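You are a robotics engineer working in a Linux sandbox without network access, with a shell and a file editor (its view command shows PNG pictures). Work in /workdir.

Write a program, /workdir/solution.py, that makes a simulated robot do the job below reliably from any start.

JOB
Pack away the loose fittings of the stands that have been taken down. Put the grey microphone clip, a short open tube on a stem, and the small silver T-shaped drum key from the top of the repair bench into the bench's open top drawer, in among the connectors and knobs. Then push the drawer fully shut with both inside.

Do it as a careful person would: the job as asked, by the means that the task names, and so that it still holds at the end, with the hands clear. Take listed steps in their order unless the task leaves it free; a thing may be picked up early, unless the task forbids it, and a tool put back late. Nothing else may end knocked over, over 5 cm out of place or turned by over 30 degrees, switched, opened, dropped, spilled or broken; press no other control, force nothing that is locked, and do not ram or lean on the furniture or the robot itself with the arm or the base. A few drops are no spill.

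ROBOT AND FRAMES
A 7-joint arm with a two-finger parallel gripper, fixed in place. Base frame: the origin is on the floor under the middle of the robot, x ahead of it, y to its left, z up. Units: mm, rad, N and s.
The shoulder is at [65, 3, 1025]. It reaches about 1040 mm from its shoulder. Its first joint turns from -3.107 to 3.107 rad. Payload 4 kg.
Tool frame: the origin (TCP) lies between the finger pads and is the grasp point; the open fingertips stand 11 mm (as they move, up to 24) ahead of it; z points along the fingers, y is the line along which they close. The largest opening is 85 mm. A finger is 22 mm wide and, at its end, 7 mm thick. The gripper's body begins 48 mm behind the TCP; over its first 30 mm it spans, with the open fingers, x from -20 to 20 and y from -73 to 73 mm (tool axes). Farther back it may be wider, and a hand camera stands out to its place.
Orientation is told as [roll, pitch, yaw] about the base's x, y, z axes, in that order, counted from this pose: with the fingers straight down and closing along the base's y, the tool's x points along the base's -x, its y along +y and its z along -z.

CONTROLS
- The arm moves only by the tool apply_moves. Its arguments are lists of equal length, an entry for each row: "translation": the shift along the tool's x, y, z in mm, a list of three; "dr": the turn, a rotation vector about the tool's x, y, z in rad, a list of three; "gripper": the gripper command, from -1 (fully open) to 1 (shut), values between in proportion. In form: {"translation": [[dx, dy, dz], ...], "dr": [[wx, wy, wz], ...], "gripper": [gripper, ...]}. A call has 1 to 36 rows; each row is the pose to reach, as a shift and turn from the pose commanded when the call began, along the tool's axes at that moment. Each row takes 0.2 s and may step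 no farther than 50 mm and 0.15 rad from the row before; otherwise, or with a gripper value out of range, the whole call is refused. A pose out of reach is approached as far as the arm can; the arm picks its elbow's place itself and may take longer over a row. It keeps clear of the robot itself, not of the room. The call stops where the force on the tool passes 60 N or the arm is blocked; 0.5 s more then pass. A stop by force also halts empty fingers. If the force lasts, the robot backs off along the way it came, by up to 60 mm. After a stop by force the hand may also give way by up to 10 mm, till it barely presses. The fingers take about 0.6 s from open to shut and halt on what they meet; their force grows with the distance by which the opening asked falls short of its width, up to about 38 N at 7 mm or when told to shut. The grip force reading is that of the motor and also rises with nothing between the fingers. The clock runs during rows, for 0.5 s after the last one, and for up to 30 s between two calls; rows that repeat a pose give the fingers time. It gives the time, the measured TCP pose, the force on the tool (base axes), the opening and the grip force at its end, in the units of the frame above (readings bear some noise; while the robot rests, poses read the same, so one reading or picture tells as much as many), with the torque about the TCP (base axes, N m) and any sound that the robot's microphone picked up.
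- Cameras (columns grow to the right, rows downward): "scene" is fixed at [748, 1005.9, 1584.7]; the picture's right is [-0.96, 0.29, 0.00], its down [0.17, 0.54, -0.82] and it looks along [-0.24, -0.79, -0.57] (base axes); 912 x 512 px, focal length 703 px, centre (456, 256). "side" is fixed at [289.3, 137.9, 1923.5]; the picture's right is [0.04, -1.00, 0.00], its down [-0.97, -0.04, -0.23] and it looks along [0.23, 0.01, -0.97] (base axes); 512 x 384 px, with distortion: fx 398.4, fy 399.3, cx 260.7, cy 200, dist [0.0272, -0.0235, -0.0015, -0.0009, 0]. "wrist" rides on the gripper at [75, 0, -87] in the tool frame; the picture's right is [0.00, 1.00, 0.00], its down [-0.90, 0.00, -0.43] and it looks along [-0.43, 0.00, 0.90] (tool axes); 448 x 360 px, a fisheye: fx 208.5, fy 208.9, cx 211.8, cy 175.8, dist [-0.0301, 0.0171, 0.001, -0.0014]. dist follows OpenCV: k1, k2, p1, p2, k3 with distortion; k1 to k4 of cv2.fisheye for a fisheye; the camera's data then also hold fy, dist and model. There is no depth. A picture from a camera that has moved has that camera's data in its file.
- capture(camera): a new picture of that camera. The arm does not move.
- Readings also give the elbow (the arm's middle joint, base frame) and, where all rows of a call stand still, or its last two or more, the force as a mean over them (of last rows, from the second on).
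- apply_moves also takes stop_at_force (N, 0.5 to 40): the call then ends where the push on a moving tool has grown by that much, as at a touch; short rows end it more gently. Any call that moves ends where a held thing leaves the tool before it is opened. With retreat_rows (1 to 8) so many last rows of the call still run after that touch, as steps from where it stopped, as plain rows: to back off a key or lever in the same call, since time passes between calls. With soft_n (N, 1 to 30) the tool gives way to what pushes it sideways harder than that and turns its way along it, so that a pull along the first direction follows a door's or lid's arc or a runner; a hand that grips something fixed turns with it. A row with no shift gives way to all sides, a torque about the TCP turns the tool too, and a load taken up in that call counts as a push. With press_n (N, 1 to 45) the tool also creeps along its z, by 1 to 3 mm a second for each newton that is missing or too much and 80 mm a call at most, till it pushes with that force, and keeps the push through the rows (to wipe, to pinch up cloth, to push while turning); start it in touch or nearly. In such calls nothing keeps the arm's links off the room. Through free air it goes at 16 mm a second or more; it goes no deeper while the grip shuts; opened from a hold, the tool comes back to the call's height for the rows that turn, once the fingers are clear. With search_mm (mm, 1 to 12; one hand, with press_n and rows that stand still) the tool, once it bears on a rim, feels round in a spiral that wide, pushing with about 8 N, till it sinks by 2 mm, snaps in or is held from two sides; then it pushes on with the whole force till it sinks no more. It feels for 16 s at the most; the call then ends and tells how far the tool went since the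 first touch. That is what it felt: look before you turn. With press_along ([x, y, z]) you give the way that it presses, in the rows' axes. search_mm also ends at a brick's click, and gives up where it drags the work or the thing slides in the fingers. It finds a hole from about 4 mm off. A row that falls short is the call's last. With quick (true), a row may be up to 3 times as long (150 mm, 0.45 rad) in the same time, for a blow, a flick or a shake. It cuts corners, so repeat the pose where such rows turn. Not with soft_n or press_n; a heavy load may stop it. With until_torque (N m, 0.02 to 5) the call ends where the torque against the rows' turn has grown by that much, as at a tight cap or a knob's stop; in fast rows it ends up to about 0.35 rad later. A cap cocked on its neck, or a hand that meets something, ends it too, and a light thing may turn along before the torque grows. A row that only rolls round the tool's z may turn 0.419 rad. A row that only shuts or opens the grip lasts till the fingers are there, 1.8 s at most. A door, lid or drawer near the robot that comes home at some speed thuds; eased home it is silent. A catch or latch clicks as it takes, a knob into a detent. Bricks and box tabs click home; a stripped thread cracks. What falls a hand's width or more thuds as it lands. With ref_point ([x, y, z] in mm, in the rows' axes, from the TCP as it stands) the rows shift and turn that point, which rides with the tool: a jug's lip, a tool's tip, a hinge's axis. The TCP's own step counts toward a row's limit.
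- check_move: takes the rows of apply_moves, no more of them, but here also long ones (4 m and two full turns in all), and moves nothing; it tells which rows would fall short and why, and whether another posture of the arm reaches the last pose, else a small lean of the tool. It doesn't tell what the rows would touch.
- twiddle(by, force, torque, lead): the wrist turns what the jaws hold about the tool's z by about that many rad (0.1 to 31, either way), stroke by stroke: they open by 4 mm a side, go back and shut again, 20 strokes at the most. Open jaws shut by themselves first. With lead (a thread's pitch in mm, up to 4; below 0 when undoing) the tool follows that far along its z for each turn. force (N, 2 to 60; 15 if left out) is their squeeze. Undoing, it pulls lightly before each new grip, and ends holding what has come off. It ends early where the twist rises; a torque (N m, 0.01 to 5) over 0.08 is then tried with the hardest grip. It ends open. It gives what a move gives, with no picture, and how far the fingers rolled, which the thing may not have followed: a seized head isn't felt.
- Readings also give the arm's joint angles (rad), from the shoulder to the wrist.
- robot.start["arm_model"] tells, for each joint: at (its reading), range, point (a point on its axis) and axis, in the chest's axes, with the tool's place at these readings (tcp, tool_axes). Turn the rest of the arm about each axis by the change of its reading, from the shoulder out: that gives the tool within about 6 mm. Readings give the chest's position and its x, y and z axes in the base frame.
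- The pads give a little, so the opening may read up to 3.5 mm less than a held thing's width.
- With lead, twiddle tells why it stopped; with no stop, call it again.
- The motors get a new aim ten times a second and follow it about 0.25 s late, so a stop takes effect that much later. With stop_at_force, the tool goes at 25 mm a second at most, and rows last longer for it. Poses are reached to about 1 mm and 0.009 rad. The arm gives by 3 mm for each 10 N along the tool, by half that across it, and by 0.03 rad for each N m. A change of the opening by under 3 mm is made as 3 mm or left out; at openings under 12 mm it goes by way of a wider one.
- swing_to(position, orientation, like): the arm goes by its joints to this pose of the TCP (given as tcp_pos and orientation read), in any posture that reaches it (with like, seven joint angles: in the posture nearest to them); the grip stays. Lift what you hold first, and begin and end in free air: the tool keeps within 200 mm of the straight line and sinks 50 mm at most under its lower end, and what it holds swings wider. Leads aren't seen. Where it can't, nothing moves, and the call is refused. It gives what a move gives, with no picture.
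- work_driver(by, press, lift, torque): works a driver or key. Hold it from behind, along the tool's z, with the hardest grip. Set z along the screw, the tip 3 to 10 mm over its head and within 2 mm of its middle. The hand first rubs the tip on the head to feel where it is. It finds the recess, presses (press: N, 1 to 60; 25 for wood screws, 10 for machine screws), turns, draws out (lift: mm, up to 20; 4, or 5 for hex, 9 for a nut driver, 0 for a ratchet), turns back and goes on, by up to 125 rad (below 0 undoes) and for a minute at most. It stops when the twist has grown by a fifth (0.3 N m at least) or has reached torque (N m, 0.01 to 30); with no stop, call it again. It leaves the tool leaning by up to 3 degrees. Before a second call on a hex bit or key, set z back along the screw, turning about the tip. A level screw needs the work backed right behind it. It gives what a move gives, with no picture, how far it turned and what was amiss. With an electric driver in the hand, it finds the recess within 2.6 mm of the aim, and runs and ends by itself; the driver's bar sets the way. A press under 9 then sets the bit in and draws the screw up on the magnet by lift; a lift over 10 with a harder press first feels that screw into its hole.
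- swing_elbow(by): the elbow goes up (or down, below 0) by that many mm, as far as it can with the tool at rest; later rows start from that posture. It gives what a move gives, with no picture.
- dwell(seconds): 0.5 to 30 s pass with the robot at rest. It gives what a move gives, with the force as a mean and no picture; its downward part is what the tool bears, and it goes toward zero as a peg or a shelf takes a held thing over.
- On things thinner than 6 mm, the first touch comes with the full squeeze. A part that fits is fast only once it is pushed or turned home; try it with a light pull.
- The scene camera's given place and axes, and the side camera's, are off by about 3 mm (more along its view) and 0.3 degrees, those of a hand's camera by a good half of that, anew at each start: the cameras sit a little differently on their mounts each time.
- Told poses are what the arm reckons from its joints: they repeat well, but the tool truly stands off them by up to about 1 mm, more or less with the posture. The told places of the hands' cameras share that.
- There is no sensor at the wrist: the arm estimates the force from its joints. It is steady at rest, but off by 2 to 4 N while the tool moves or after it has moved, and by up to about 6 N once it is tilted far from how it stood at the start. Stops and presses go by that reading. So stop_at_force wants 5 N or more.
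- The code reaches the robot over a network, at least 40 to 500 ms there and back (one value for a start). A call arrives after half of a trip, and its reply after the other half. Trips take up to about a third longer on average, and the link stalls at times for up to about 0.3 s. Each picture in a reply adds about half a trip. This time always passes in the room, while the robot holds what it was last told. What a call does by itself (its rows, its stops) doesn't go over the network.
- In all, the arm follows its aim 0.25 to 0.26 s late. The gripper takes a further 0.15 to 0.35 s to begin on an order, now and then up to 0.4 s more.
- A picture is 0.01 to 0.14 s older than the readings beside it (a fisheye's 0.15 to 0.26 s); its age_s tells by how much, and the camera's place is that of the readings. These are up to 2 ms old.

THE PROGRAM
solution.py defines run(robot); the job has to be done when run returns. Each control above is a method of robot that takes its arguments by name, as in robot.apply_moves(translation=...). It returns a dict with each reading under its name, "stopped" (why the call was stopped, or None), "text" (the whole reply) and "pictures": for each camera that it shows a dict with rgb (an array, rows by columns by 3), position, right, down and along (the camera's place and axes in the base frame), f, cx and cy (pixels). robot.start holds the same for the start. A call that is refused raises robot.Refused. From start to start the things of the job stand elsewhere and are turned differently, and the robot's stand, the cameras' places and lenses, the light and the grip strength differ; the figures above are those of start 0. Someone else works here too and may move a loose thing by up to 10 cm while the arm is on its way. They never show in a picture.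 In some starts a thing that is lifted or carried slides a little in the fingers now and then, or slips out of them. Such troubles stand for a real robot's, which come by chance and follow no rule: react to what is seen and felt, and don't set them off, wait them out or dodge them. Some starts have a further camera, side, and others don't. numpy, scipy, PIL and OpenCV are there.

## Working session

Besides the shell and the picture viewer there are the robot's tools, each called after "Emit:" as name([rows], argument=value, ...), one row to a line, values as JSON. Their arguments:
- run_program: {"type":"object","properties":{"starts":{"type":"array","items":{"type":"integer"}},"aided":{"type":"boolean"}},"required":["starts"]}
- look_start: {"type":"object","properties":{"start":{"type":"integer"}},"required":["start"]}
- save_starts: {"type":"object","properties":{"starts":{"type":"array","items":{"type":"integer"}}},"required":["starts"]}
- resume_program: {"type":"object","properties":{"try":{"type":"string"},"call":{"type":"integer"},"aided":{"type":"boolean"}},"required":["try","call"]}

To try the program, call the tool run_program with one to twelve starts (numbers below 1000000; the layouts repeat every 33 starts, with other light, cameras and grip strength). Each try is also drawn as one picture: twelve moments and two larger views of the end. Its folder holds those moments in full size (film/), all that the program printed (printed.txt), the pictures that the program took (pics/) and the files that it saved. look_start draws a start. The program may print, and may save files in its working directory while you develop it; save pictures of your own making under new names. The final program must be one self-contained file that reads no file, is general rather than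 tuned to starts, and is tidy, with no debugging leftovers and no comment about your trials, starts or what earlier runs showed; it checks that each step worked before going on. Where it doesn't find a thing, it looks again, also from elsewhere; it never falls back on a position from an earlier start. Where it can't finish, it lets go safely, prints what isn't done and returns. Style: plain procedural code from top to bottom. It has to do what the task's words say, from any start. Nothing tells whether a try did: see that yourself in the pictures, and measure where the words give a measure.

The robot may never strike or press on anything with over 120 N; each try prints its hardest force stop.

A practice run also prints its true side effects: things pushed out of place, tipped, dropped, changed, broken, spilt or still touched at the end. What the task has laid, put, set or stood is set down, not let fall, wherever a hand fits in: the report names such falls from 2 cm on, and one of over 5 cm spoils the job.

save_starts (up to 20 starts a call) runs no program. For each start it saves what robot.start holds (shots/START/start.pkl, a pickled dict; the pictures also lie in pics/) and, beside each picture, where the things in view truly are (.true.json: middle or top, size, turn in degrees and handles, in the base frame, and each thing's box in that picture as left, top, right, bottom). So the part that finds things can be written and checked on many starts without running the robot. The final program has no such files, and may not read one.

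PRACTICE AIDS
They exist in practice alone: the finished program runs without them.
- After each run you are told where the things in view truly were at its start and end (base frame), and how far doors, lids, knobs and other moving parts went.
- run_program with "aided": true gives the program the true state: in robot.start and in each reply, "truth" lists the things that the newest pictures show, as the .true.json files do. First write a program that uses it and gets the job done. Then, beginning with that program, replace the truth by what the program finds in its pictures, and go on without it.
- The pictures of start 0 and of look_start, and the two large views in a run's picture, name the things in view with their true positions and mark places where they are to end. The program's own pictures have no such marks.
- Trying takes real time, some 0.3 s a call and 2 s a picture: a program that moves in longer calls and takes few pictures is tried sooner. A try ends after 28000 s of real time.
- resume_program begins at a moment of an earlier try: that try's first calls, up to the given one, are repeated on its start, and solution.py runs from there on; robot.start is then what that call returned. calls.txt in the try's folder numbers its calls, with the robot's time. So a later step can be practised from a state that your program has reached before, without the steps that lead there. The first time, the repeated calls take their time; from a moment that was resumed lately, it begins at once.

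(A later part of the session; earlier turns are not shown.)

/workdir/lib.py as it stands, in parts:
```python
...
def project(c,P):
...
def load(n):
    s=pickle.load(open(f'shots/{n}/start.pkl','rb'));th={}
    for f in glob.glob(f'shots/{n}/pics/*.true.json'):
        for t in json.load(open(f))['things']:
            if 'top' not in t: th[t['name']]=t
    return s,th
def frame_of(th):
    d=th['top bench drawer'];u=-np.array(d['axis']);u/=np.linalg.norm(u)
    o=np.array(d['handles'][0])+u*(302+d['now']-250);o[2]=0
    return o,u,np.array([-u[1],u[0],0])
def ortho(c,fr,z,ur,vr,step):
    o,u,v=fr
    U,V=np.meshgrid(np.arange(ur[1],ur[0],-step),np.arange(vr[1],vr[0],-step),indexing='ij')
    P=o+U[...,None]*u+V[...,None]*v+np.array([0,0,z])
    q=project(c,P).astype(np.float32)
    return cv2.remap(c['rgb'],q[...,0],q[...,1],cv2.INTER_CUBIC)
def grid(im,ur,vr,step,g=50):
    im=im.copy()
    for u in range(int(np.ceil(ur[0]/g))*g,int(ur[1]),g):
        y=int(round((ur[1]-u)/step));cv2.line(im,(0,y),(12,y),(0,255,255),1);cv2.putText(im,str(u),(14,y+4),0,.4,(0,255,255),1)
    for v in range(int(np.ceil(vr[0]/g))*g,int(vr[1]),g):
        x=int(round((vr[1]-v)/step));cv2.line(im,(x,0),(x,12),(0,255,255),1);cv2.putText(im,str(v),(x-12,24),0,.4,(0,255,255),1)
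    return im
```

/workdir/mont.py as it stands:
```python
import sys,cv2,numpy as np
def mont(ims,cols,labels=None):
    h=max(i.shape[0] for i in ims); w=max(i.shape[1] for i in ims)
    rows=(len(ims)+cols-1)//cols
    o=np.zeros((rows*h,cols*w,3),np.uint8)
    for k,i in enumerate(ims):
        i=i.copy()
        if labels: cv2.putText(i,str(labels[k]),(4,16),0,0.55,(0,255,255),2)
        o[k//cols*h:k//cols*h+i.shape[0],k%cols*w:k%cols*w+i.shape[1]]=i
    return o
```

```bash
cd /workdir; ls runs/003_start0 runs/003_start0/pics; grep -v -e '^chest' runs/003_start0/printed.txt | cut -c1-900 | head -90; cat runs/003_start0/calls.txt | cut -c1-200
```

```text
runs/003_start0:
calls.txt
film
film.png
log.pkl
pics
printed.txt
solution.py

runs/003_start0/pics:
000_scene.json
000_scene.png
000_side.json
000_side.png
000_wrist.json
000_wrist.png
016_scene.json
016_scene.png
[{'name': 'microphone clip', 'centre': [743.0, 107.0, 931.0], 'size': [32.0, 40.0, 62.0], 'yaw': -47.0, 'tilt': 0, 'foot_top_z': [900.0, 961.0]}, {'name': 'top bench drawer', 'top': [700.0, 280.0, 724.0], 'size': [420.0, 480.0], 'yaw': -90.0}, {'name': 'drum key', 'centre': [723.0, 255.0, 905.0], 'size': [46.0, 42.0, 10.0], 'yaw': -98.0, 'tilt': 0, 'foot_top_z': [900.0, 910.0]}, {'name': 'top bench drawer', 'centre': [633.0, 280.0, 758.0], 'handles': [[398.0, 280.0, 797.0]], 'moves': 'slides', 'axis': [-1.0, 0.0, 0.0], 'now': 250.0, 'shut_open': [0.0, 400.0]}]
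{'stopped': None, 'text': 'would fall short: row 2, 3, 4 (row 2: joint 6, 7 at its end (1 is at the shoulder); short by 1.0 mm and 0.995 rad; another posture of the arm reaches the last pose)', 'would fall short': 'row 2, 3, 4 (row 2: joint 6, 7 at its end (1 is at the shoulder); short by 1.0 mm and 0.995 rad; another posture of the arm reaches the last pose)', 'truth': [{'name': 'microphone clip', 'centre': [743.0, 107.0, 931.0], 'size': [32.0, 40.0, 62.0], 'yaw': -47.0, 'tilt': 0, 'foot_top_z': [900.0, 961.0]}, {'name': 'top bench drawer', 'top': [700.0, 280.0, 724.0], 'size': [420.0, 480.0], 'yaw': -90.0}, {'name': 'drum key', 'centre': [723.0, 255.0, 905.0], 'size': [46.0, 42.0, 10.0], 'yaw': -98.0, 'tilt': 0, 'foot_top_z': [900.0, 910.0]}, {'name': 'top bench drawer', 'centre': [633.0, 280.0, 758.0], 'handles': [[398.0, 280.0, 797.0]], 'moves': 'slides', 'axis': [-1.0, 0.0, 0.0], 'n
{'stopped': None, 'text': 'every row is in reach', 'every row is in reach': '', 'truth': [{'name': 'microphone clip', 'centre': [743.0, 107.0, 931.0], 'size': [32.0, 40.0, 62.0], 'yaw': -47.0, 'tilt': 0, 'foot_top_z': [900.0, 961.0]}, {'name': 'top bench drawer', 'top': [700.0, 280.0, 724.0], 'size': [420.0, 480.0], 'yaw': -90.0}, {'name': 'drum key', 'centre': [723.0, 255.0, 905.0], 'size': [46.0, 42.0, 10.0], 'yaw': -98.0, 'tilt': 0, 'foot_top_z': [900.0, 910.0]}, {'name': 'top bench drawer', 'centre': [633.0, 280.0, 758.0], 'handles': [[398.0, 280.0, 797.0]], 'moves': 'slides', 'axis': [-1.0, 0.0, 0.0], 'now': 250.0, 'shut_open': [0.0, 400.0]}], 'pictures': {}}
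[ 560  280 1050] t: 7.4
tcp_pos: [553.3, 270.6, 1051.0]
orientation: [0.047, -0.024, -0.003]
contact_force: [3.2, -0.2, 0.5]
mean force: [3.16, 0.58, 1.08]
wrist_torque: [0.06, 0.35, 0.21]
width: 85.1
grasp_force: 0.0
joint angles: [3.081, -0.948, 1.621, 1.051, 0.993, 1.773, 2.089]
elbow: [398.2, -8.0, 1275.2]
joints allow a turn about the tool's z of: [6.109, -0.524]
[560 280 900] t: 9.5
tcp_pos: [561.7, 278.2, 897.5]
orientation: [-0.007, 0.005, 0.005]
contact_force: [-0.9, 1.5, 2.9]
mean force: [-0.1, 1.13, 1.94]
wrist_torque: [-0.33, -0.38, 0.16]
width: 85.1
grasp_force: 0.0
joint angles: [3.081, -1.211, 1.614, 1.253, 1.211, 1.651, 1.95]
elbow: [452.0, -11.9, 1178.9]
joints allow a turn about the tool's z of: [6.283, -0.873]
[560 250 830] t: 13.2
tcp_pos: [560.2, 252.0, 832.6]
orientation: [-0.04, 0.021, -0.003]
contact_force: [2.5, 2.6, 0.6]
mean force: [2.17, -0.19, 0.73]
wrist_torque: [-0.47, 0.44, 0.24]
width: 21.3
grasp_force: 0.0
joint angles: [3.081, -1.098, 2.011, 1.351, 0.991, 1.342, 2.04]
elbow: [432.2, -8.0, 1222.0]
joints allow a turn about the tool's z of: [5.061, -1.047]
[ 560  250 1000] t: 15.9
tcp_pos: [559.7, 250.3, 996.9]
orientation: [-0.002, 0.005, -0.003]
contact_force: [2.0, 0.9, 0.3]
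mean force: [1.22, 1.4, -0.35]
wrist_torque: [0.0, 0.28, 0.16]
width: 85.1
grasp_force: 0.0
joint angles: [3.054, -0.942, 1.799, 1.14, 0.909, 1.653, 2.133]
elbow: [396.9, -15.8, 1277.0]
joints allow a turn about the tool's z of: [5.236, -1.047]
[ 740  200 1080] t: 17.0
tcp_pos: [580.0, 243.1, 1005.7]
orientation: [0.0, 0.005, -0.003]
contact_force: [1.7, -0.3, -0.1]
wrist_torque: [0.09, 0.19, 0.19]
width: 85.1
grasp_force: 0.0
joint angles: [3.063, -1.021, 1.67, 1.044, 1.038, 1.765, 2.15]
elbow: [415.0, -15.9, 1250.1]
out of reach, approached as far as the arm can: row 1 (row 1: joint 1 at its end (1 is at the shoulder); short by 17.0 mm and 0.0 rad)
joints allow a turn about the tool's z of: [5.061, -0.873]
[723 255 960] t: 17.8
tcp_pos: [582.4, 243.4, 1005.8]
orientation: [0.009, 0.002, -0.004]
contact_force: [1.9, 2.0, 0.3]
wrist_torque: [-0.47, 0.12, 0.27]
width: 85.1
grasp_force: 0.0
joint angles: [3.06, -1.023, 1.669, 1.04, 1.04, 1.759, 2.154]
elbow: [416.0, -17.1, 1250.0]
out of reach, approached as far as the arm can: row 1 (row 1: joint 1 at its end (1 is at the shoulder); short by 35.0 mm and 0.0 rad)
joints allow a turn about the tool's z of: [5.061, -0.873]
[723 255 935] t: 18.8
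tcp_pos: [590.7, 241.6, 1001.2]
orientation: [0.007, -0.005, -0.016]
contact_force: [1.8, 1.4, 0.1]
wrist_torque: [-0.35, 0.15, 0.23]
width: 85.1
grasp_force: 0.0
joint angles: [3.061, -1.091, 1.548, 1.028, 1.162, 1.82, 2.119]
elbow: [430.0, -18.2, 1224.9]
out of reach, approached as far as the arm can: row 1 (row 1: joint 1 at its end (1 is at the shoulder); short by 30.0 mm and 0.017 rad)
joints allow a turn about the tool's z of: [5.236, -0.873]
[ 723  255 1000] t: 19.6
tcp_pos: [594.7, 240.3, 1001.7]
orientation: [0.012, -0.007, -0.021]
contact_force: [2.0, 2.1, 0.1]
wrist_torque: [-0.56, 0.33, 0.27]
width: 85.1
grasp_force: 0.0
joint angles: [3.06, -1.093, 1.548, 1.018, 1.164, 1.817, 2.124]
elbow: [429.9, -18.9, 1224.1]
out of reach, approached as far as the arm can: row 1 (row 1: joint 1 at its end (1 is at the shoulder); short by 41.0 mm and 0.017 rad)
1 0.1 s check_move
2 0.2 s check_move
3 7.4 s apply_moves
4 9.5 s apply_moves
5 13.2 s apply_moves
6 15.9 s apply_moves
7 17.0 s apply_moves
8 17.8 s apply_moves
9 18.8 s apply_moves
10 19.6 s apply_moves
11 20.9 s apply_moves
12 21.9 s apply_moves
13 22.0 s capture
14 22.8 s apply_moves
```

View /workdir/runs/003_start0/film.png

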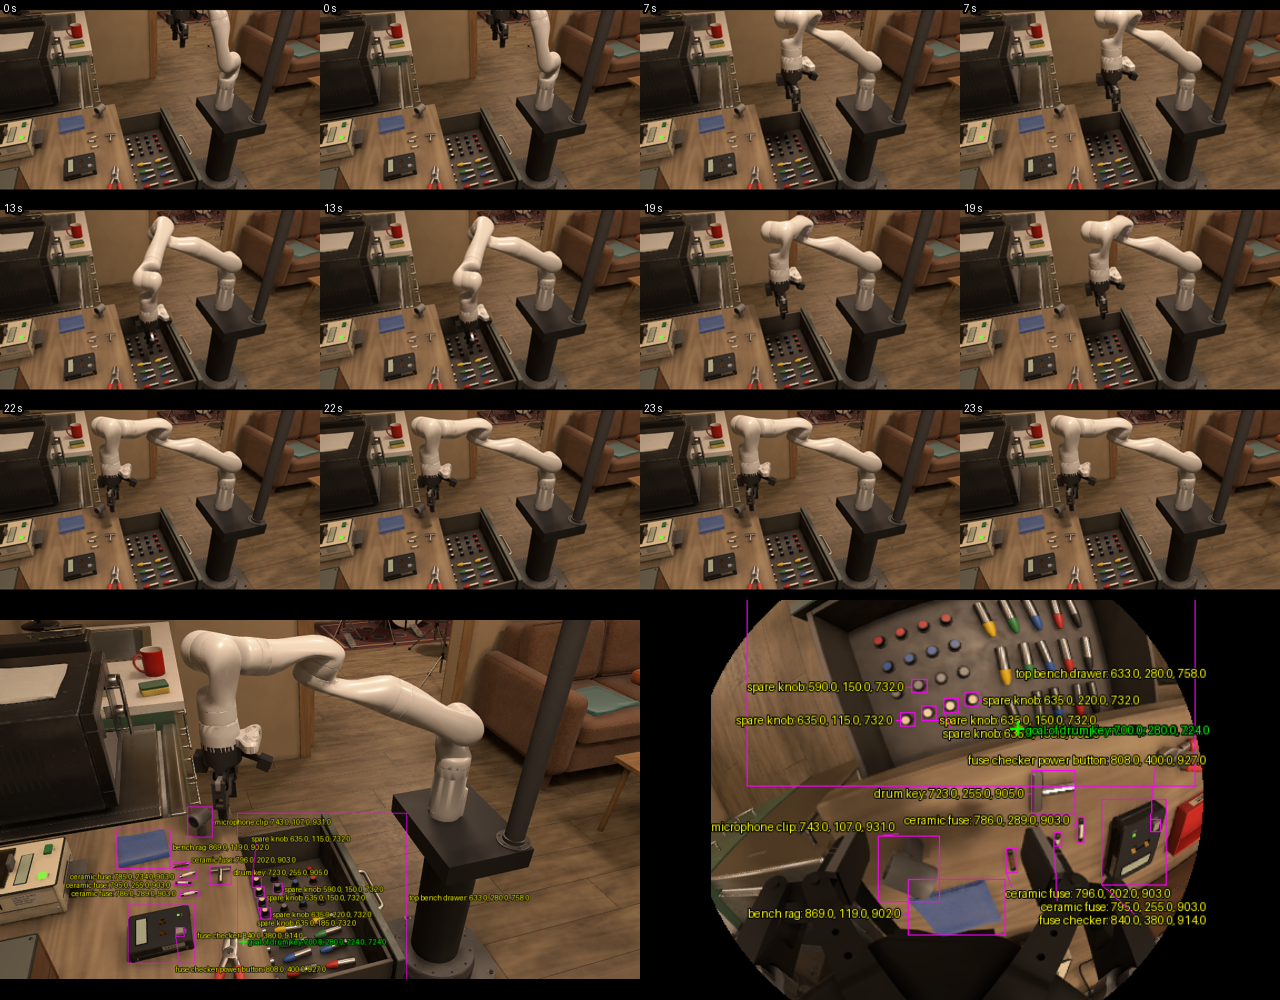

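```bash
cd /workdir; cat > kin.py <<'E'
import numpy as np
from scipy.spatial.transform import Rotation as Ro
R0=np.diag([-1.,1,-1])
def fk(m,q,base=np.array([0,0,1024.8])):
    R=np.eye(3);t=np.zeros(3);pts=[];axs=[]
    for a,p,q0,qi in zip(m['axis'],m['point'],m['at'],q):
        a=np.array(a)/np.linalg.norm(a);p=np.array(p)
        pts.append(R@p+t+base);axs.append(R@a)
        S=Ro.from_rotvec(a*(qi-q0)).as_matrix()
        t=t+R@(p-S@p);R=R@S
    return R@np.array(m['tcp'])+t+base,R@np.array(m['tool_axes']).T,np.array(pts),np.array(axs)
E
python3 - <<'E'
from lib import *
from kin import *
np.set_printoptions(precision=2,suppress=True,linewidth=200)
for n in range(33):
    s,th=load(n);o,u,v=frame_of(th)
    print(n,np.array(s['joint angles']),s['elbow'],s['tcp_pos'],o[:2],round(np.degrees(np.arctan2(u[1],u[0]))), 'tcp in bench',np.round([(s['tcp_pos']-o)@u,(s['tcp_pos']-o)@v]),'base',np.round([-o@u,-o@v]))
s,th=load(0);m=s['arm_model']
p,R,pts,axs=fk(m,np.zeros(7));print(p,R,pts,axs,sep='\n')
p,R,pts,axs=fk(m,[3.063, -1.122, 1.679, 0.665, 1.197, 1.847, 2.213]);print(p,R,sep='\n')
p,R,pts,axs=fk(m,[0, .8, np.pi, 1.2, 0, 1.14, np.pi/2]);print(p,R,pts,sep='\n')
E
```

```text
0 [ 2.06 -0.43  1.25  1.4   0.42  1.85  2.43] [147.9, -145.1, 1410.0] [372.6, 55.9, 1191.8] [700. 280.] 0 tcp in bench [-327. -224.] base [-700. -280.]
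1 [ 0.25  0.02 -0.2   1.51  0.01  1.61  2.68] [70.1, -3.0, 1445.1] [348.6, 141.6, 1148.9] [600. 330.] 0 tcp in bench [-251. -188.] base [-600. -330.]
2 [-2.19 -0.52 -1.22  1.53 -0.5   1.78 -2.24] [177.0, 180.1, 1387.1] [371.6, -58.8, 1139.9] [600. 280.] 0 tcp in bench [-228. -339.] base [-600. -280.]
3 [-2.   -0.45 -1.27  1.49 -0.44  1.77 -2.48] [129.1, 176.2, 1400.9] [376.4, -9.4, 1151.6] [550. 380.] 0 tcp in bench [-174. -389.] base [-550. -380.]
4 [ 0.04  0.01  0.28  1.38 -0.    1.75 -2.9 ] [67.1, -5.1, 1445.9] [369.2, -72.8, 1193.1] [650. 280.] 0 tcp in bench [-281. -353.] base [-650. -280.]
5 [ 0.37  0.32 -0.29  1.13  0.09  1.7   2.51] [182.0, 41.0, 1425.0] [429.5, 230.6, 1158.4] [650. 280.] 0 tcp in bench [-220.  -49.] base [-650. -280.]
6 [ 0.36  0.31 -0.29  1.16  0.09  1.68  2.51] [180.0, 40.0, 1426.1] [428.0, 229.8, 1153.3] [400. 530.] 0 tcp in bench [  28. -300.] base [-400. -530.]
7 [ 1.13  0.08 -0.    1.55  0.    1.51  2.01] [79.1, 28.0, 1443.9] [205.1, 315.2, 1117.8] [600. 330.] 0 tcp in bench [-395.  -15.] base [-600. -330.]
8 [ 0.26  0.22 -0.37  1.32  0.08  1.62  2.53] [147.2, 17.0, 1436.1] [400.6, 202.6, 1142.5] [600. 280.] 0 tcp in bench [-199.  -77.] base [-600. -280.]
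9 [ 2.02 -0.48  1.21  1.4   0.47  1.89  2.45] [150.2, -166.0, 1400.9] [375.4, 29.1, 1192.2] [650. 280.] 0 tcp in bench [-275. -251.] base [-650. -280.]
10 [ 1.51  0.13 -0.01  1.5   0.    1.51  1.63] [69.1, 52.9, 1441.9] [80.3, 367.2, 1113.6] [226.55 622.55] 45 tcp in bench [-284.  -77.] base [-600. -280.]
11 [ 1.85 -0.5   1.19  1.34  0.5   1.95  2.63] [124.2, -184.0, 1398.0] [374.5, -37.4, 1207.8] [650. 230.] 0 tcp in bench [-276. -267.] base [-650. -230.]
12 [-0.04  0.29 -0.73  1.4   0.2   1.52  2.46] [178.1, -11.1, 1429.1] [418.1, 190.9, 1103.5] [650. 280.] 0 tcp in bench [-232.  -89.] base [-650. -280.]
13 [ 2.19 -0.66  1.44  1.43  0.67  1.77  2.5 ] [216.1, -198.2, 1362.1] [459.4, -10.3, 1117.3] [600. 330.] 0 tcp in bench [-141. -340.] base [-600. -330.]
14 [-0.07  0.18 -0.66  1.46  0.11  1.53  2.56] [133.1, -12.0, 1439.1] [391.0, 167.5, 1117.7] [650. 230.] 0 tcp in bench [-259.  -62.] base [-650. -230.]
15 [ 1.42  0.22 -0.56  1.42  0.12  1.54  1.17] [79.9, 86.1, 1435.9] [-50.2, 372.9, 1117.7] [350. 580.] 0 tcp in bench [-400. -207.] base [-350. -580.]
16 [-0.16  0.28 -0.7   1.3   0.18  1.62  2.63] [169.1, -23.9, 1431.0] [439.6, 134.5, 1139.3] [650. 280.] 0 tcp in bench [-210. -146.] base [-650. -280.]
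17 [ 2.09 -0.38  1.3   1.55  0.37  1.68  2.37] [143.0, -126.1, 1417.9] [364.0, 95.3, 1146.5] [650. 330.] 0 tcp in bench [-286. -235.] base [-650. -330.]
18 [ 1.91 -0.61  1.13  1.53  0.57  1.85  2.45] [148.0, -219.0, 1373.2] [375.7, -22.5, 1154.7] [600. 230.] 0 tcp in bench [-224. -252.] base [-600. -230.]
19 [ 0.85  0.15 -0.    1.44  0.    1.55  2.29] [105.9, 44.9, 1441.1] [306.9, 286.3, 1126.2] [650. 280.] 0 tcp in bench [-343.    6.] base [-650. -280.]
20 [ 1.11  0.08  0.02  1.38 -0.    1.68  2.05] [79.1, 27.0, 1444.0] [217.5, 306.9, 1169.3] [600. 280.] 0 tcp in bench [-382.   27.] base [-600. -280.]
21 [ 0.46  0.23 -0.18  1.25  0.04  1.67  2.51] [146.9, 37.0, 1434.8] [396.8, 226.5, 1156.4] [600. 330.] 0 tcp in bench [-203. -104.] base [-600. -330.]
22 [-0.06  0.28 -0.66  1.19  0.17  1.73  2.59] [172.1, -13.0, 1430.2] [432.9, 154.6, 1171.4] [650. 330.] 0 tcp in bench [-217. -175.] base [-650. -330.]
23 [ 0.09  0.22  0.57  1.4  -0.12  1.55 -2.67] [156.0, 2.2, 1433.9] [439.2, -136.2, 1118.1] [650. 230.] 0 tcp in bench [-211. -366.] base [-650. -230.]
24 [-0.62  0.42 -1.18  1.35  0.39  1.61  2.63] [190.8, -105.0, 1411.2] [462.0, 54.2, 1117.9] [600. 230.] 0 tcp in bench [-138. -176.] base [-600. -230.]
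25 [ 1.15  0.09 -0.06  1.54  0.01  1.52  1.93] [80.1, 31.1, 1444.0] [185.1, 327.1, 1117.7] [650. 280.] 0 tcp in bench [-465.   47.] base [-650. -280.]
26 [ 0.51  0.24 -0.16  1.36  0.04  1.55  2.48] [148.1, 42.1, 1434.0] [391.7, 240.6, 1117.5] [650. 230.] 0 tcp in bench [-258.   11.] base [-650. -230.]
27 [ 2.03 -0.47  1.22  1.45  0.45  1.83  2.42] [149.9, -162.1, 1402.9] [373.8, 43.2, 1177.4] [650. 280.] 0 tcp in bench [-276. -237.] base [-650. -280.]
28 [ 0.82  0.04 -0.    1.51  0.    1.58  2.32] [77.0, 10.2, 1445.0] [285.2, 245.6, 1140.0] [700. 280.] 0 tcp in bench [-415.  -34.] base [-700. -280.]
29 [-0.39  0.04  0.43  1.34 -0.02  1.76 -2.33] [78.0, -13.9, 1444.9] [295.3, -233.3, 1194.7] [586.55  21.45] -45 tcp in bench [ -26. -386.] base [-400. -430.]
30 [ 1.24  0.09 -0.01  1.45  0.    1.6   1.9 ] [77.9, 34.9, 1444.1] [171.2, 334.9, 1143.5] [650. 280.] 0 tcp in bench [-479.   55.] base [-650. -280.]
31 [ 0.96  0.06 -0.01  1.46  0.    1.62  2.18] [79.0, 17.0, 1445.1] [251.7, 279.2, 1150.5] [650. 280.] 0 tcp in bench [-398.   -1.] base [-650. -280.]
32 [0.52 0.04 0.   1.33 0.   1.77 2.62] [76.2, 3.0, 1445.0] [339.5, 162.3, 1199.1] [650. 230.] 0 tcp in bench [-310.  -68.] base [-650. -230.]
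[  59.79    1.48 2069.41]
[[-1. -0. -0.]
 [ 0. -1. -0.]
 [-0. -0.  1.]]
[[  60.      0.    896.4 ]
 [  60.01   -5.32 1024.8 ]
 [  59.96  -11.69 1235.15]
 [  59.97   -5.28 1445.55]
 [  59.93    1.1  1654.08]
 [  59.94    1.26 1759.91]
 [  59.84    1.42 1927.41]]
[[ 0.  0.  1.]
 [-0.  1.  0.]
 [-0.  0. -1.]
 [ 0.  1.  0.]
 [-0.  0. -1.]
 [ 0.  1.  0.]
 [ 0.  0. -1.]]
[680.85 161.27 997.76]
[[-0.95  0.31  0.  ]
 [ 0.31  0.95  0.01]
 [-0.    0.01 -1.  ]]
[ -69.94  -24.83 1617.12]
[[-0.    0.03 -1.  ]
 [-1.   -0.    0.  ]
 [-0.    1.    0.03]]
[[  60.      0.    896.4 ]
 [  60.01   -5.32 1024.8 ]
 [ 210.87  -11.69 1171.39]
 [ 361.8   -18.11 1317.98]
 [ 280.63  -24.49 1510.06]
 [ 239.41  -24.66 1607.53]
 [  71.99  -24.82 1612.79]]
```

```bash
cd /workdir; cat > solution.py <<'E'
import numpy as np, pickle
from scipy.spatial.transform import Rotation as Ro
R0=np.diag([-1.,1,-1])
def rot(r): return Ro.from_euler('xyz',r['orientation']).as_matrix()@R0
def go(robot,r,p,R,g,step=40):
    p0=np.array(r['tcp_pos']);A=rot(r)
    d=A.T@(np.array(p)-p0);w=Ro.from_matrix(A.T@R).as_rotvec()
    n=int(max(2,np.ceil(np.linalg.norm(d)/step),np.ceil(np.linalg.norm(w)/.14)))
    s=np.r_[np.arange(1,n+1)/n,1,1]
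    r=robot.apply_moves(translation=(s[:,None]*d).tolist(),dr=(s[:,None]*w).tolist(),gripper=[g]*len(s))
    print(np.round(p),r['t'],r['tcp_pos'],r['orientation'],r['joint angles'],r['contact_force'],r['width'],r['stopped'],[k for k in r if 'reach' in k])
    return r
def ori(yaw,tilt=0): return Ro.from_euler('z',np.radians(yaw)).as_matrix()@Ro.from_euler('y',np.radians(tilt)).as_matrix()@R0
def run(robot):
    r=robot.start
    log=[]
    def G(p,R,g=-1,cams=('wrist',)):
        nonlocal r
        r=go(robot,r,p,R,g)
        for c in cams: log.append((r,robot.capture(camera=c)))
    r=robot.swing_to(position=[560,280,1100],orientation=[0,0,0],like=[.5,.5,0,1.1,0,1.5,2.6]);print(r['text'])
    G([560,280,1050],ori(0))
    G([590,250,900],ori(0))
    G([590,250,800],ori(0),0.5,('wrist','scene','side'))
    G([570,250,800],ori(-90),0.7,('wrist','scene','side'))
    G([570,250,1000],ori(-90),-1,())
    G([800,200,1080],ori(0))
    G([760,255,960],ori(0))
    G([723,255,935],ori(-8),0)
    G([723,255,935],ori(-98),0)
    G([723,255,1020],ori(-98),-1,())
    G([743,107,1000],ori(-137))
    G([743,107,1000],ori(-47))
    G([743,107,960],ori(-47),-1,('wrist','scene'))
    G([743,107,1100],ori(-47),-1,())
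    G([743,307,1100],ori(-47),-1,())
    pickle.dump(log,open('log.pkl','wb'))
E
```

```text
(no output)
```

Emit:
run_program(starts=[0], aided=true)

```text
start 0: the program ran to its end; ended at 37 s after 32 calls; force stops 0; side effects: none; picture: runs/004_start0/film.png
truly, at the start (base frame, mm): microphone clip middle [743.0, 107.0, 931.0], turned -47.0 degrees; top bench drawer top [700.0, 280.0, 724.0], turned -90.0 degrees; drum key middle [723.0, 255.0, 905.0], turned -98.0 degrees; top bench drawer middle [633.0, 280.0, 758.0], slid to 250.0 (shut 0.0, open 400.0)
truly, at the end (base frame, mm): microphone clip middle [743.0, 107.0, 931.0], turned -47.0 degrees; drum key middle [723.0, 255.0, 905.0], turned -98.0 degrees; top bench drawer middle [633.0, 280.0, 758.0], slid to 250.0 (shut 0.0, open 400.0); ceramic fuse middle [796.0, 202.0, 903.0], turned -89.0 degrees; bench rag middle [869.0, 119.0, 902.0], its own corners [[823.0, 67.0, 901.0], [827.0, 65.0, 902.0], [828.0, 68.0, 903.0], [824.0, 69.0, 905.0]], 27% lying open; ceramic fuse middle [785.0, 234.0, 903.0], turned -79.0 degrees; ceramic fuse middle [795.0, 255.0, 903.0], turned 76.0 degrees; ceramic fuse middle [786.0, 289.0, 903.0], turned 90.0 degrees; spare knob middle [635.0, 115.0, 732.0], turned 32.0 degrees; spare knob middle [635.0, 150.0, 732.0], turned 166.0 degrees; spare knob middle [635.0, 185.0, 732.0], turned -133.0 degrees; spare knob middle [635.0, 220.0, 732.0], turned -153.0 degrees; spare knob middle [590.0, 115.0, 732.0], turned 97.0 degrees; spare knob middle [590.0, 150.0, 732.0], turned 179.0 degrees; fuse checker middle [840.0, 380.0, 914.0], turned -90.0 degrees; label printer print button middle [1030.0, 165.0, 973.0], slid to -0.0 (shut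 0.0, open 2.0)
truly, parts that move: top bench drawer slides from 0 (shut) to 400 (open) mm: 250 at the start, 250 to 250 on the way, 250 at the end; fuse checker power button slides from 0 (shut) to 2 (open) mm: -0 at the start, -0 to -0 on the way, -0 at the end; label printer print button slides from 0 (shut) to 2 (open) mm: -0 at the start, -0 to -0 on the way, -0 at the end
.199, 1.588, 2.524] [1.5, -0.6, 0.7] 85.1 None []
[590 250 900] 8.3 [589.0, 250.8, 899.3] [0.002, 0.004, -0.005] [0.288, 0.801, -0.311, 1.168, 0.236, 1.21, 2.543] [3.4, -0.7, 0.7] 85.1 None []
[590 250 800] 10.0 [590.2, 250.0, 800.0] [0.003, 0.002, 0.0] [0.284, 0.92, -0.298, 1.274, 0.279, 0.988, 2.515] [2.1, 1.6, 2.0] 21.3 None []
[570 250 800] 13.6 [569.9, 250.1, 800.3] [0.0, 0.002, -1.569] [0.515, 0.855, 0.115, 1.37, -0.11, 0.922, 1.199] [1.4, 1.2, 1.9] 12.3 None []
[ 570  250 1000] 15.9 [570.2, 250.8, 999.4] [0.003, -0.002, -1.569] [0.524, 0.656, 0.141, 1.075, -0.084, 1.414, 1.173] [2.4, 0.5, -1.7] 85.1 None []
[ 800  200 1080] 17.8 [681.2, 225.5, 1038.6] [0.004, 0.002, -0.813] [0.346, 1.091, 0.014, 0.054, -0.017, 1.993, 1.983] [2.6, 1.7, 0.8] 85.1 None ['out of reach, approached as far as the arm can']
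[760 255 960] 18.7 [682.4, 226.4, 1037.4] [0.005, 0.0, -0.798] [0.346, 1.107, 0.016, 0.026, -0.017, 2.005, 1.998] [1.2, -0.1, 1.7] 85.1 None ['out of reach, approached as far as the arm can']
[723 255 935] 21.6 [712.8, 248.3, 953.3] [0.0, -0.012, -0.272] [0.37, 1.225, 0.37, 0.023, -0.36, 1.885, 2.51] [2.4, 0.5, 0.5] 43.1 None ['out of reach, approached as far as the arm can']
[723 255 935] 24.7 [715.8, 251.2, 943.4] [0.011, -0.003, -1.056] [0.375, 1.237, 0.73, 0.019, -0.723, 1.878, 1.724] [1.7, 0.2, 1.3] 43.1 None ['out of reach, approached as far as the arm can']
[ 723  255 1020] 26.7 [715.0, 250.3, 950.7] [0.014, -0.004, -1.119] [0.377, 1.225, 0.728, 0.028, -0.719, 1.881, 1.665] [1.8, 0.0, 0.5] 85.1 None ['out of reach, approached as far as the arm can']
[ 743  107 1000] 29.5 [731.5, 157.3, 982.2] [0.014, 0.005, -1.946] [0.246, 1.18, 0.942, 0.024, -0.93, 1.934, 0.97] [1.3, 0.5, 0.9] 85.1 None ['out of reach, approached as far as the arm can']
[ 743  107 1000] 31.9 [734.7, 134.3, 988.7] [0.017, -0.002, -1.443] [0.216, 1.169, 1.143, 0.023, -1.131, 1.944, 1.504] [2.0, 0.6, 0.7] 85.1 None ['out of reach, approached as far as the arm can']
[743 107 960] 34.0 [743.0, 107.1, 960.0] [0.002, 0.0, -0.82] [0.239, 1.182, 1.14, 0.183, -1.08, 1.878, 2.257] [-0.2, 0.3, 1.0] 85.1 None []
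[ 743  107 1100] 35.4 [741.6, 106.4, 973.3] [0.009, 0.005, -0.82] [0.18, 1.189, 1.176, 0.047, -1.169, 1.93, 2.185] [1.9, 0.1, 0.2] 85.1 None ['out of reach, approached as far as the arm can']
[ 743  307 1100] 36.9 [740.5, 114.7, 977.7] [0.012, -0.002, -0.82] [0.197, 1.18, 1.176, 0.056, -1.162, 1.929, 2.176] [2.0, -0.1, 1.7] 85.1 None ['out of reach, approached as far as the arm can']
```

```bash
cd /workdir; head -14 runs/004_start0/printed.txt | cut -c1-200; python3 - <<'E'
from lib import *
L=pickle.load(open('runs/004_start0/log.pkl','rb'))
ims=[];lab=[]
for i,(r,c) in enumerate(L):
    for k,p in c['pictures'].items():
        print(i,k,r['tcp_pos'],p['age_s'])
        if k=='wrist': ims.append(cv2.resize(np.clip(p['rgb'][...,::-1]*1.3,0,255).astype(np.uint8),None,fx=1.4,fy=1.4,interpolation=cv2.INTER_CUBIC));lab.append(i)
sel=[1,2,3,6,7,9]
cv2.imwrite('v/a.png',mont([ims[i] for i in sel],3,[lab[i] for i in sel]))
print(L[0][1].keys())
E
```

```text
t: 5.0
tcp_pos: [560.0, 280.4, 1099.7]
orientation: [-0.002, -0.002, 0.002]
contact_force: [1.2, 0.8, 0.6]
wrist_torque: [-0.22, 0.18, 0.21]
width: 85.1
grasp_force: 0.0
joint angles: [0.405, 0.696, -0.305, 0.703, 0.199, 1.761, 2.541]
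elbow: [309.0, 101.0, 1349.0]
chest position: [0.0, -0.1, 1024.7]
chest axes: [[1.0, 0.0, 0.0], [0.0, 1.0, 0.0], [0.0, 0.0, 1.0]]
[ 560  280 1050] 6.4 [559.7, 279.2, 1050.8] [-0.002, -0.002, 0.002] [0.377, 0.681, -0.314, 0.895, 0.199, 1.588, 2.524] [1.5, -0.6, 0.7] 85.1 None []
[590 250 900] 8.3 [589.0, 250.8, 899.3] [0.002, 0.004, -0.005] [0.288, 0.801, -0.311, 1.168, 0.236, 1.21, 2.543] [3.4, -0.7, 0.7] 85.1 None []
[590 250 800] 10.0 [590.2, 250.0, 800.0] [0.003, 0.002, 0.0] [0.284, 0.92, -0.298, 1.274, 0.279, 0.988, 2.515] [2.1, 1.6, 2.0] 21.3 None []
0 wrist [559.7, 279.2, 1050.8] 0.19
1 wrist [589.0, 250.8, 899.3] 0.191
2 wrist [590.2, 250.0, 800.0] 0.198
3 scene [590.2, 250.0, 800.0] 0.051
4 side [590.2, 250.0, 800.0] 0.111
5 wrist [569.9, 250.1, 800.3] 0.177
6 scene [569.9, 250.1, 800.3] 0.053
7 side [569.9, 250.1, 800.3] 0.046
8 wrist [681.2, 225.5, 1038.6] 0.186
9 wrist [682.4, 226.4, 1037.4] 0.178
10 wrist [712.8, 248.3, 953.3] 0.198
11 wrist [715.8, 251.2, 943.4] 0.178
12 wrist [731.5, 157.3, 982.2] 0.182
13 wrist [734.7, 134.3, 988.7] 0.204
14 wrist [743.0, 107.1, 960.0] 0.198
15 scene [743.0, 107.1, 960.0] 0.074
dict_keys(['stopped', 'text', 'taken', 'truth', 'pictures'])
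```

View /workdir/v/a.png

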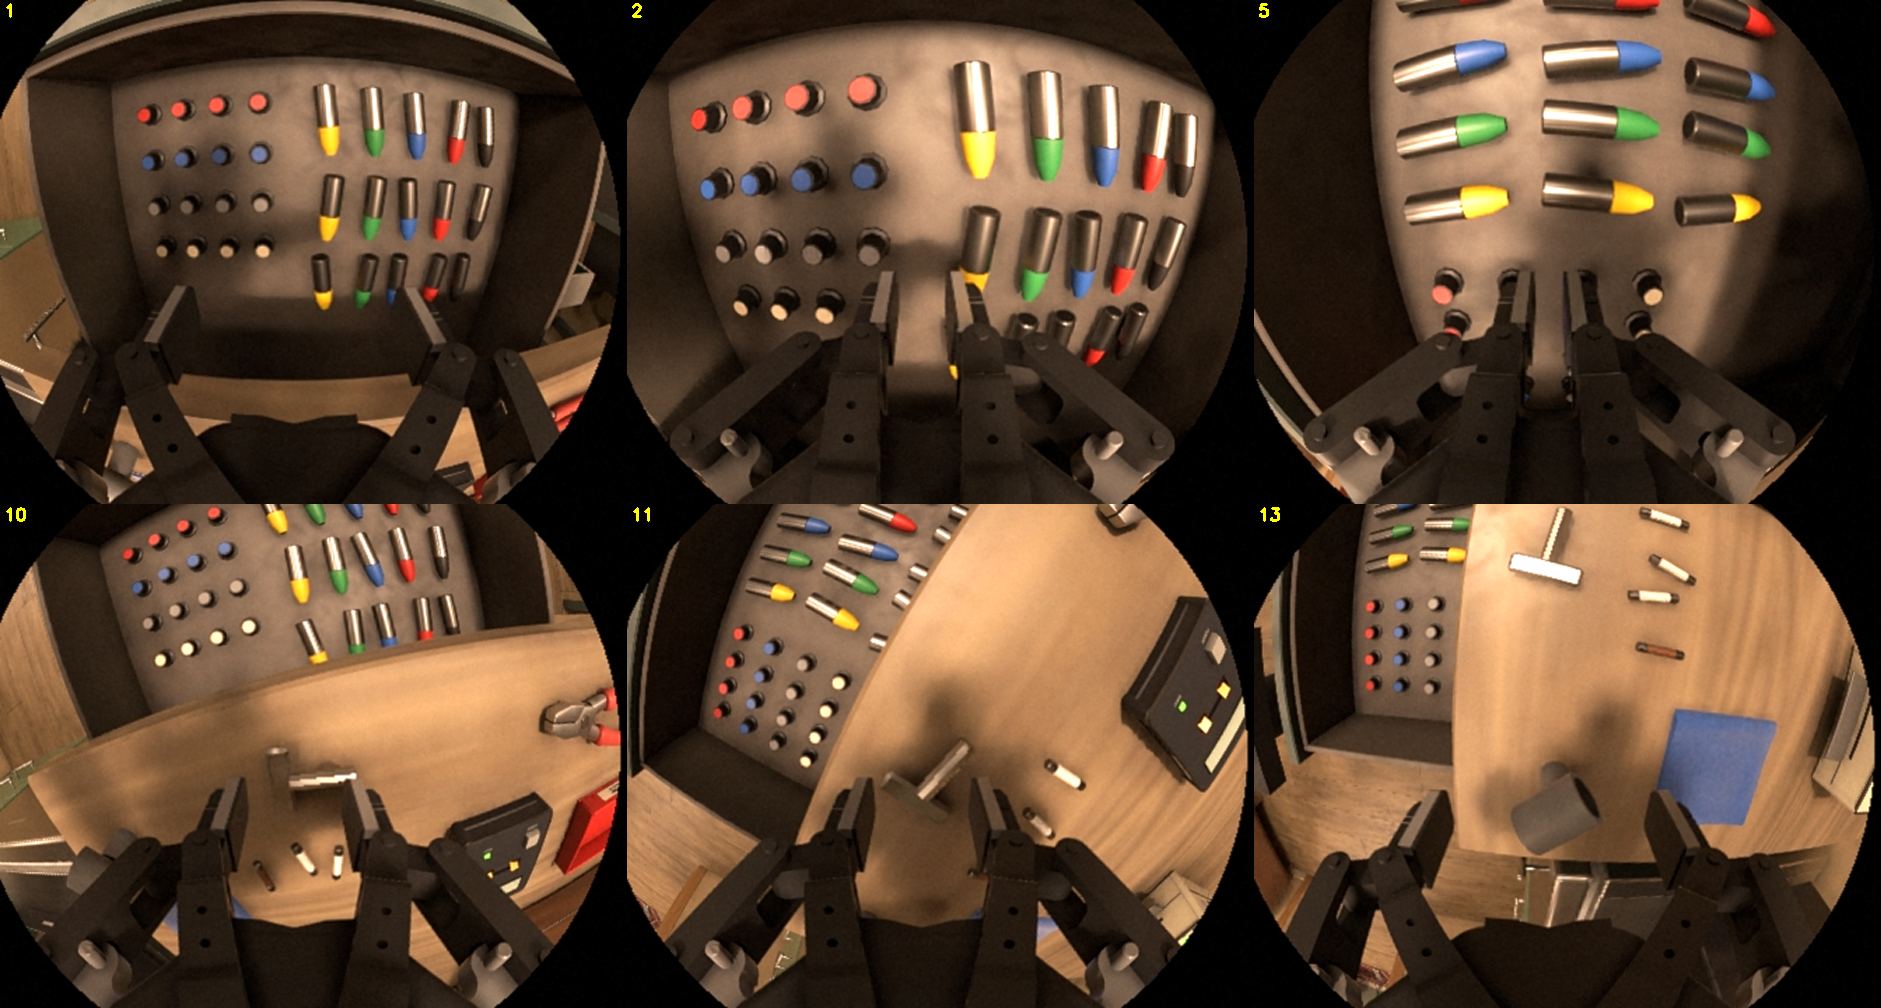

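```bash
cd /workdir; python3 - <<'E'
from lib import *
L=pickle.load(open('runs/004_start0/log.pkl','rb'))
ims=[];lab=[]
def fr(c,yaw):
    a=np.radians(yaw);return np.array([c[0],c[1],0.]),np.array([np.cos(a),np.sin(a),0]),np.array([-np.sin(a),np.cos(a),0])
for i in (8,10,11,12,13):
    p=L[i][1]['pictures']['wrist']
    ims.append(grid(np.clip(ortho(p,fr([723,255],-98),906,(-40,40),(-40,40),.22)[...,::-1]*1.3,0,255).astype(np.uint8),(-40,40),(-40,40),.22,10));lab.append(i)
def crop(p,c,h):
    q=project(p,c);M=np.array([[364/2/h,0,182-q[0]*182/h],[0,364/2/h,182-q[1]*182/h]])
    return np.clip(cv2.warpAffine(p['rgb'],M,(364,364),flags=cv2.INTER_CUBIC)[...,::-1]*1.6,0,255).astype(np.uint8)
for i in (8,11,12,13,14):
    ims.append(crop(L[i][1]['pictures']['wrist'],[743,107,935],60));lab.append(i)
for n in (25,26,32,8,3):
    s,th=load(n);ims.append(crop(s['pictures']['scene'],th['microphone clip']['centre'],30));lab.append((n,th['microphone clip']['yaw']))
cv2.imwrite('v/a.png',mont(ims,5,lab))
ims=[]
for i in (3,6,15):
    p=L[i][1]['pictures']['scene'];q=project(p,np.array(L[i][0]['tcp_pos'])+[0,0,120])
    ims.append(np.clip(cv2.warpAffine(p['rgb'],np.array([[2.5,0,300-2.5*q[0]],[0,2.5,300-2.5*q[1]]]),(600,600),flags=cv2.INTER_CUBIC)[...,::-1]*1.7,0,255).astype(np.uint8))
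cv2.imwrite('v/b.png',mont(ims,3))
E
```

```text
(no output)
```

View /workdir/v/a.png

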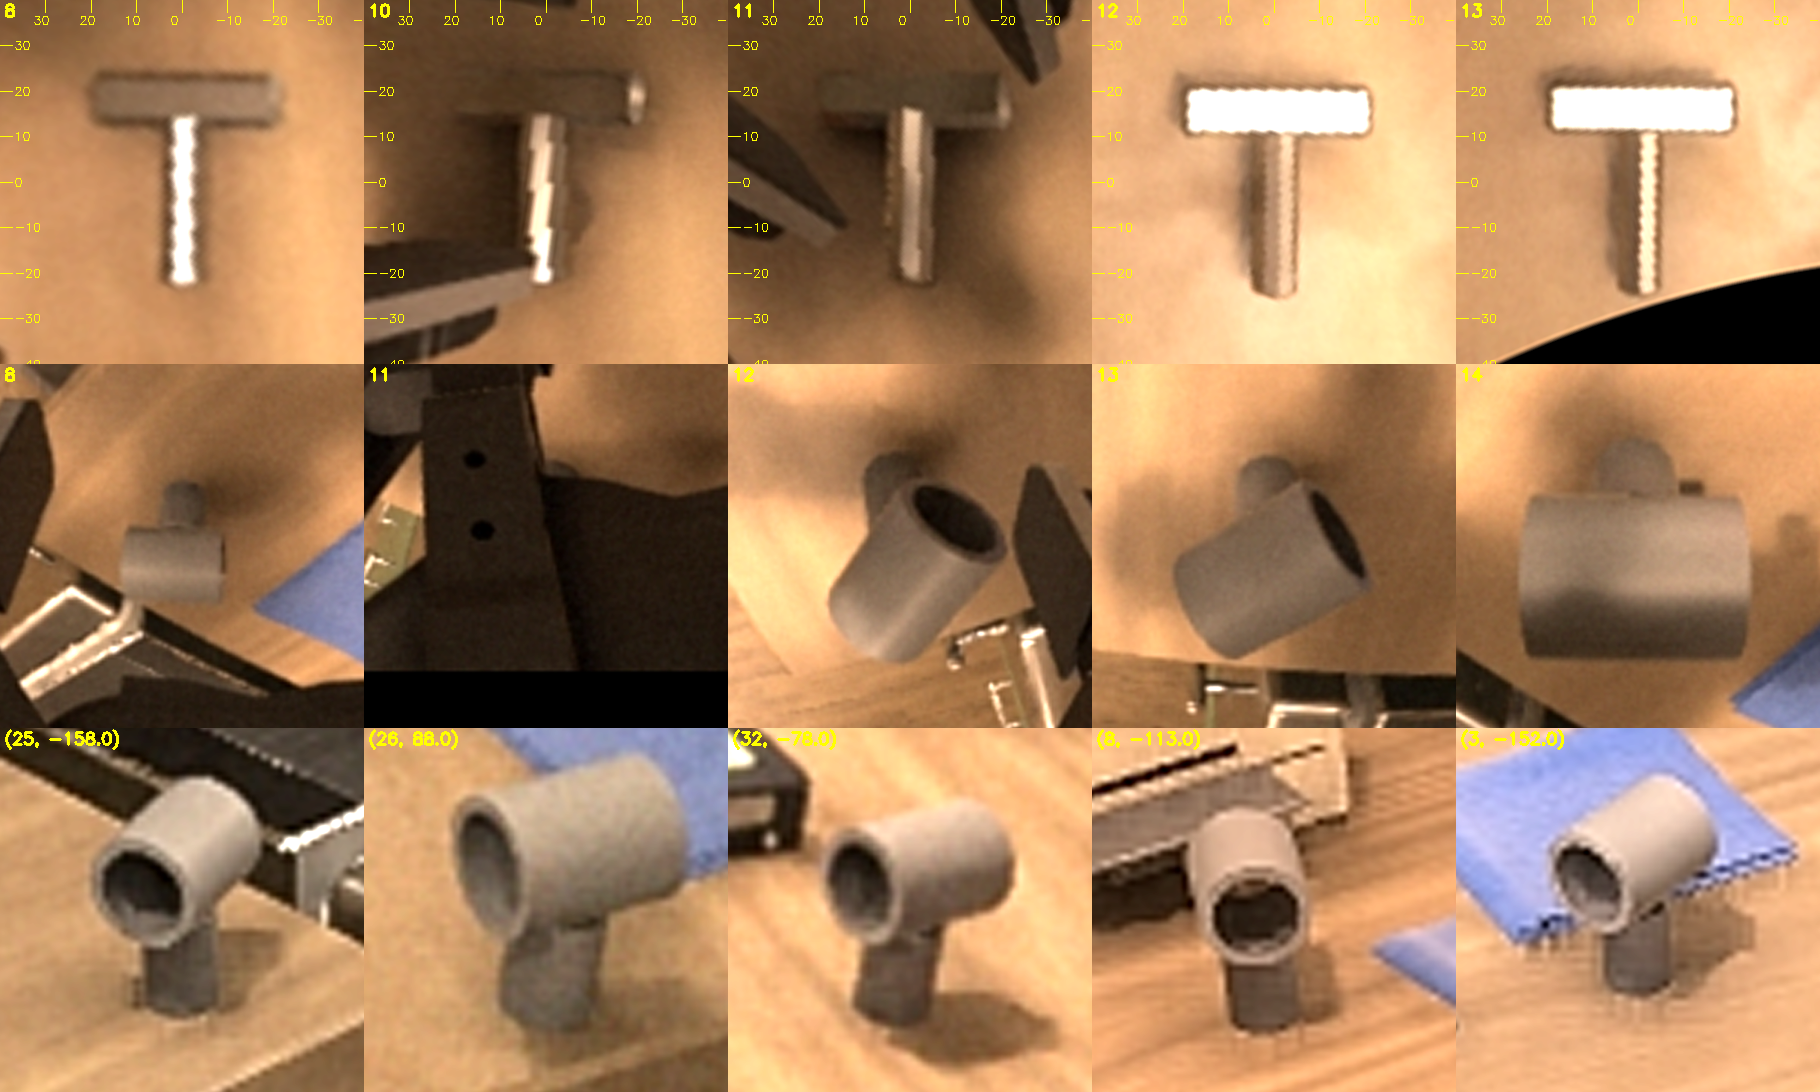

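View /workdir/v/b.png

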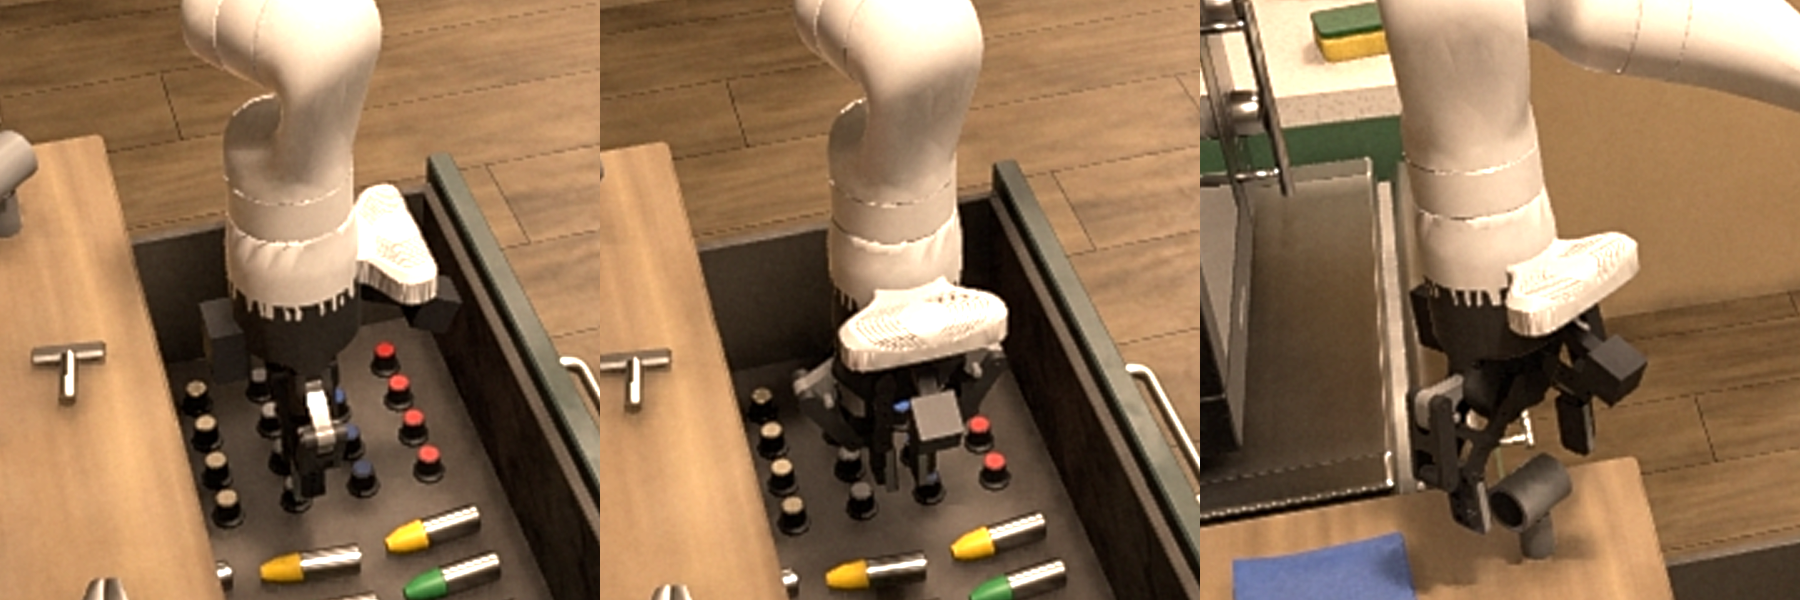

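```bash
cd /workdir; python3 - <<'E'
from lib import *
def plane(c,o,a,b,ar,br,st):
    B,A=np.meshgrid(np.arange(br[1],br[0],-st),np.arange(ar[1],ar[0],-st),indexing='ij')
    q=project(c,o+A[...,None]*a+B[...,None]*b).astype(np.float32)
    return cv2.remap(c['rgb'],q[...,0],q[...,1],cv2.INTER_CUBIC)
Z=np.array([0,0,1.])
def med(ns,f):
    ims=[]
    for n in ns:
        s,th=load(n);i=f(s,frame_of(th)).astype(np.float32);i[i.sum(-1)==0]=np.nan;ims.append(i)
    return np.clip(np.nan_to_num(np.nanmedian(ims,0))[...,::-1]*2.2,0,255).astype(np.uint8)
out=[]
for u0 in(-265,-30):
    out.append(grid(med((3,8,9,17,18,22,25,12,19,21),lambda s,f:plane(s['pictures']['scene'],f[0]+u0*f[1],f[2],Z,(-280,280),(660,920),.6)),(660,920),(-280,280),.6,20))
for v0 in(-222,-260):
    out.append(grid(med((1,5,14,16,26,27,30,31,32),lambda s,f:plane(s['pictures']['scene'],f[0]+v0*f[2],f[1],Z,(-340,220),(660,920),.6)),(660,920),(-340,220),.6,20))
for z in(850,797):
    out.append(grid(med(range(33),lambda s,f:ortho(s['pictures']['side'],f,z,(-330,-120),(-280,280),.6))//3*2,(-330,-120),(-280,280),.6,20))
cv2.imwrite('v/a.png',mont(out,2))
E
```

```text
<stdin>:11: RuntimeWarning: All-NaN slice encountered
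```

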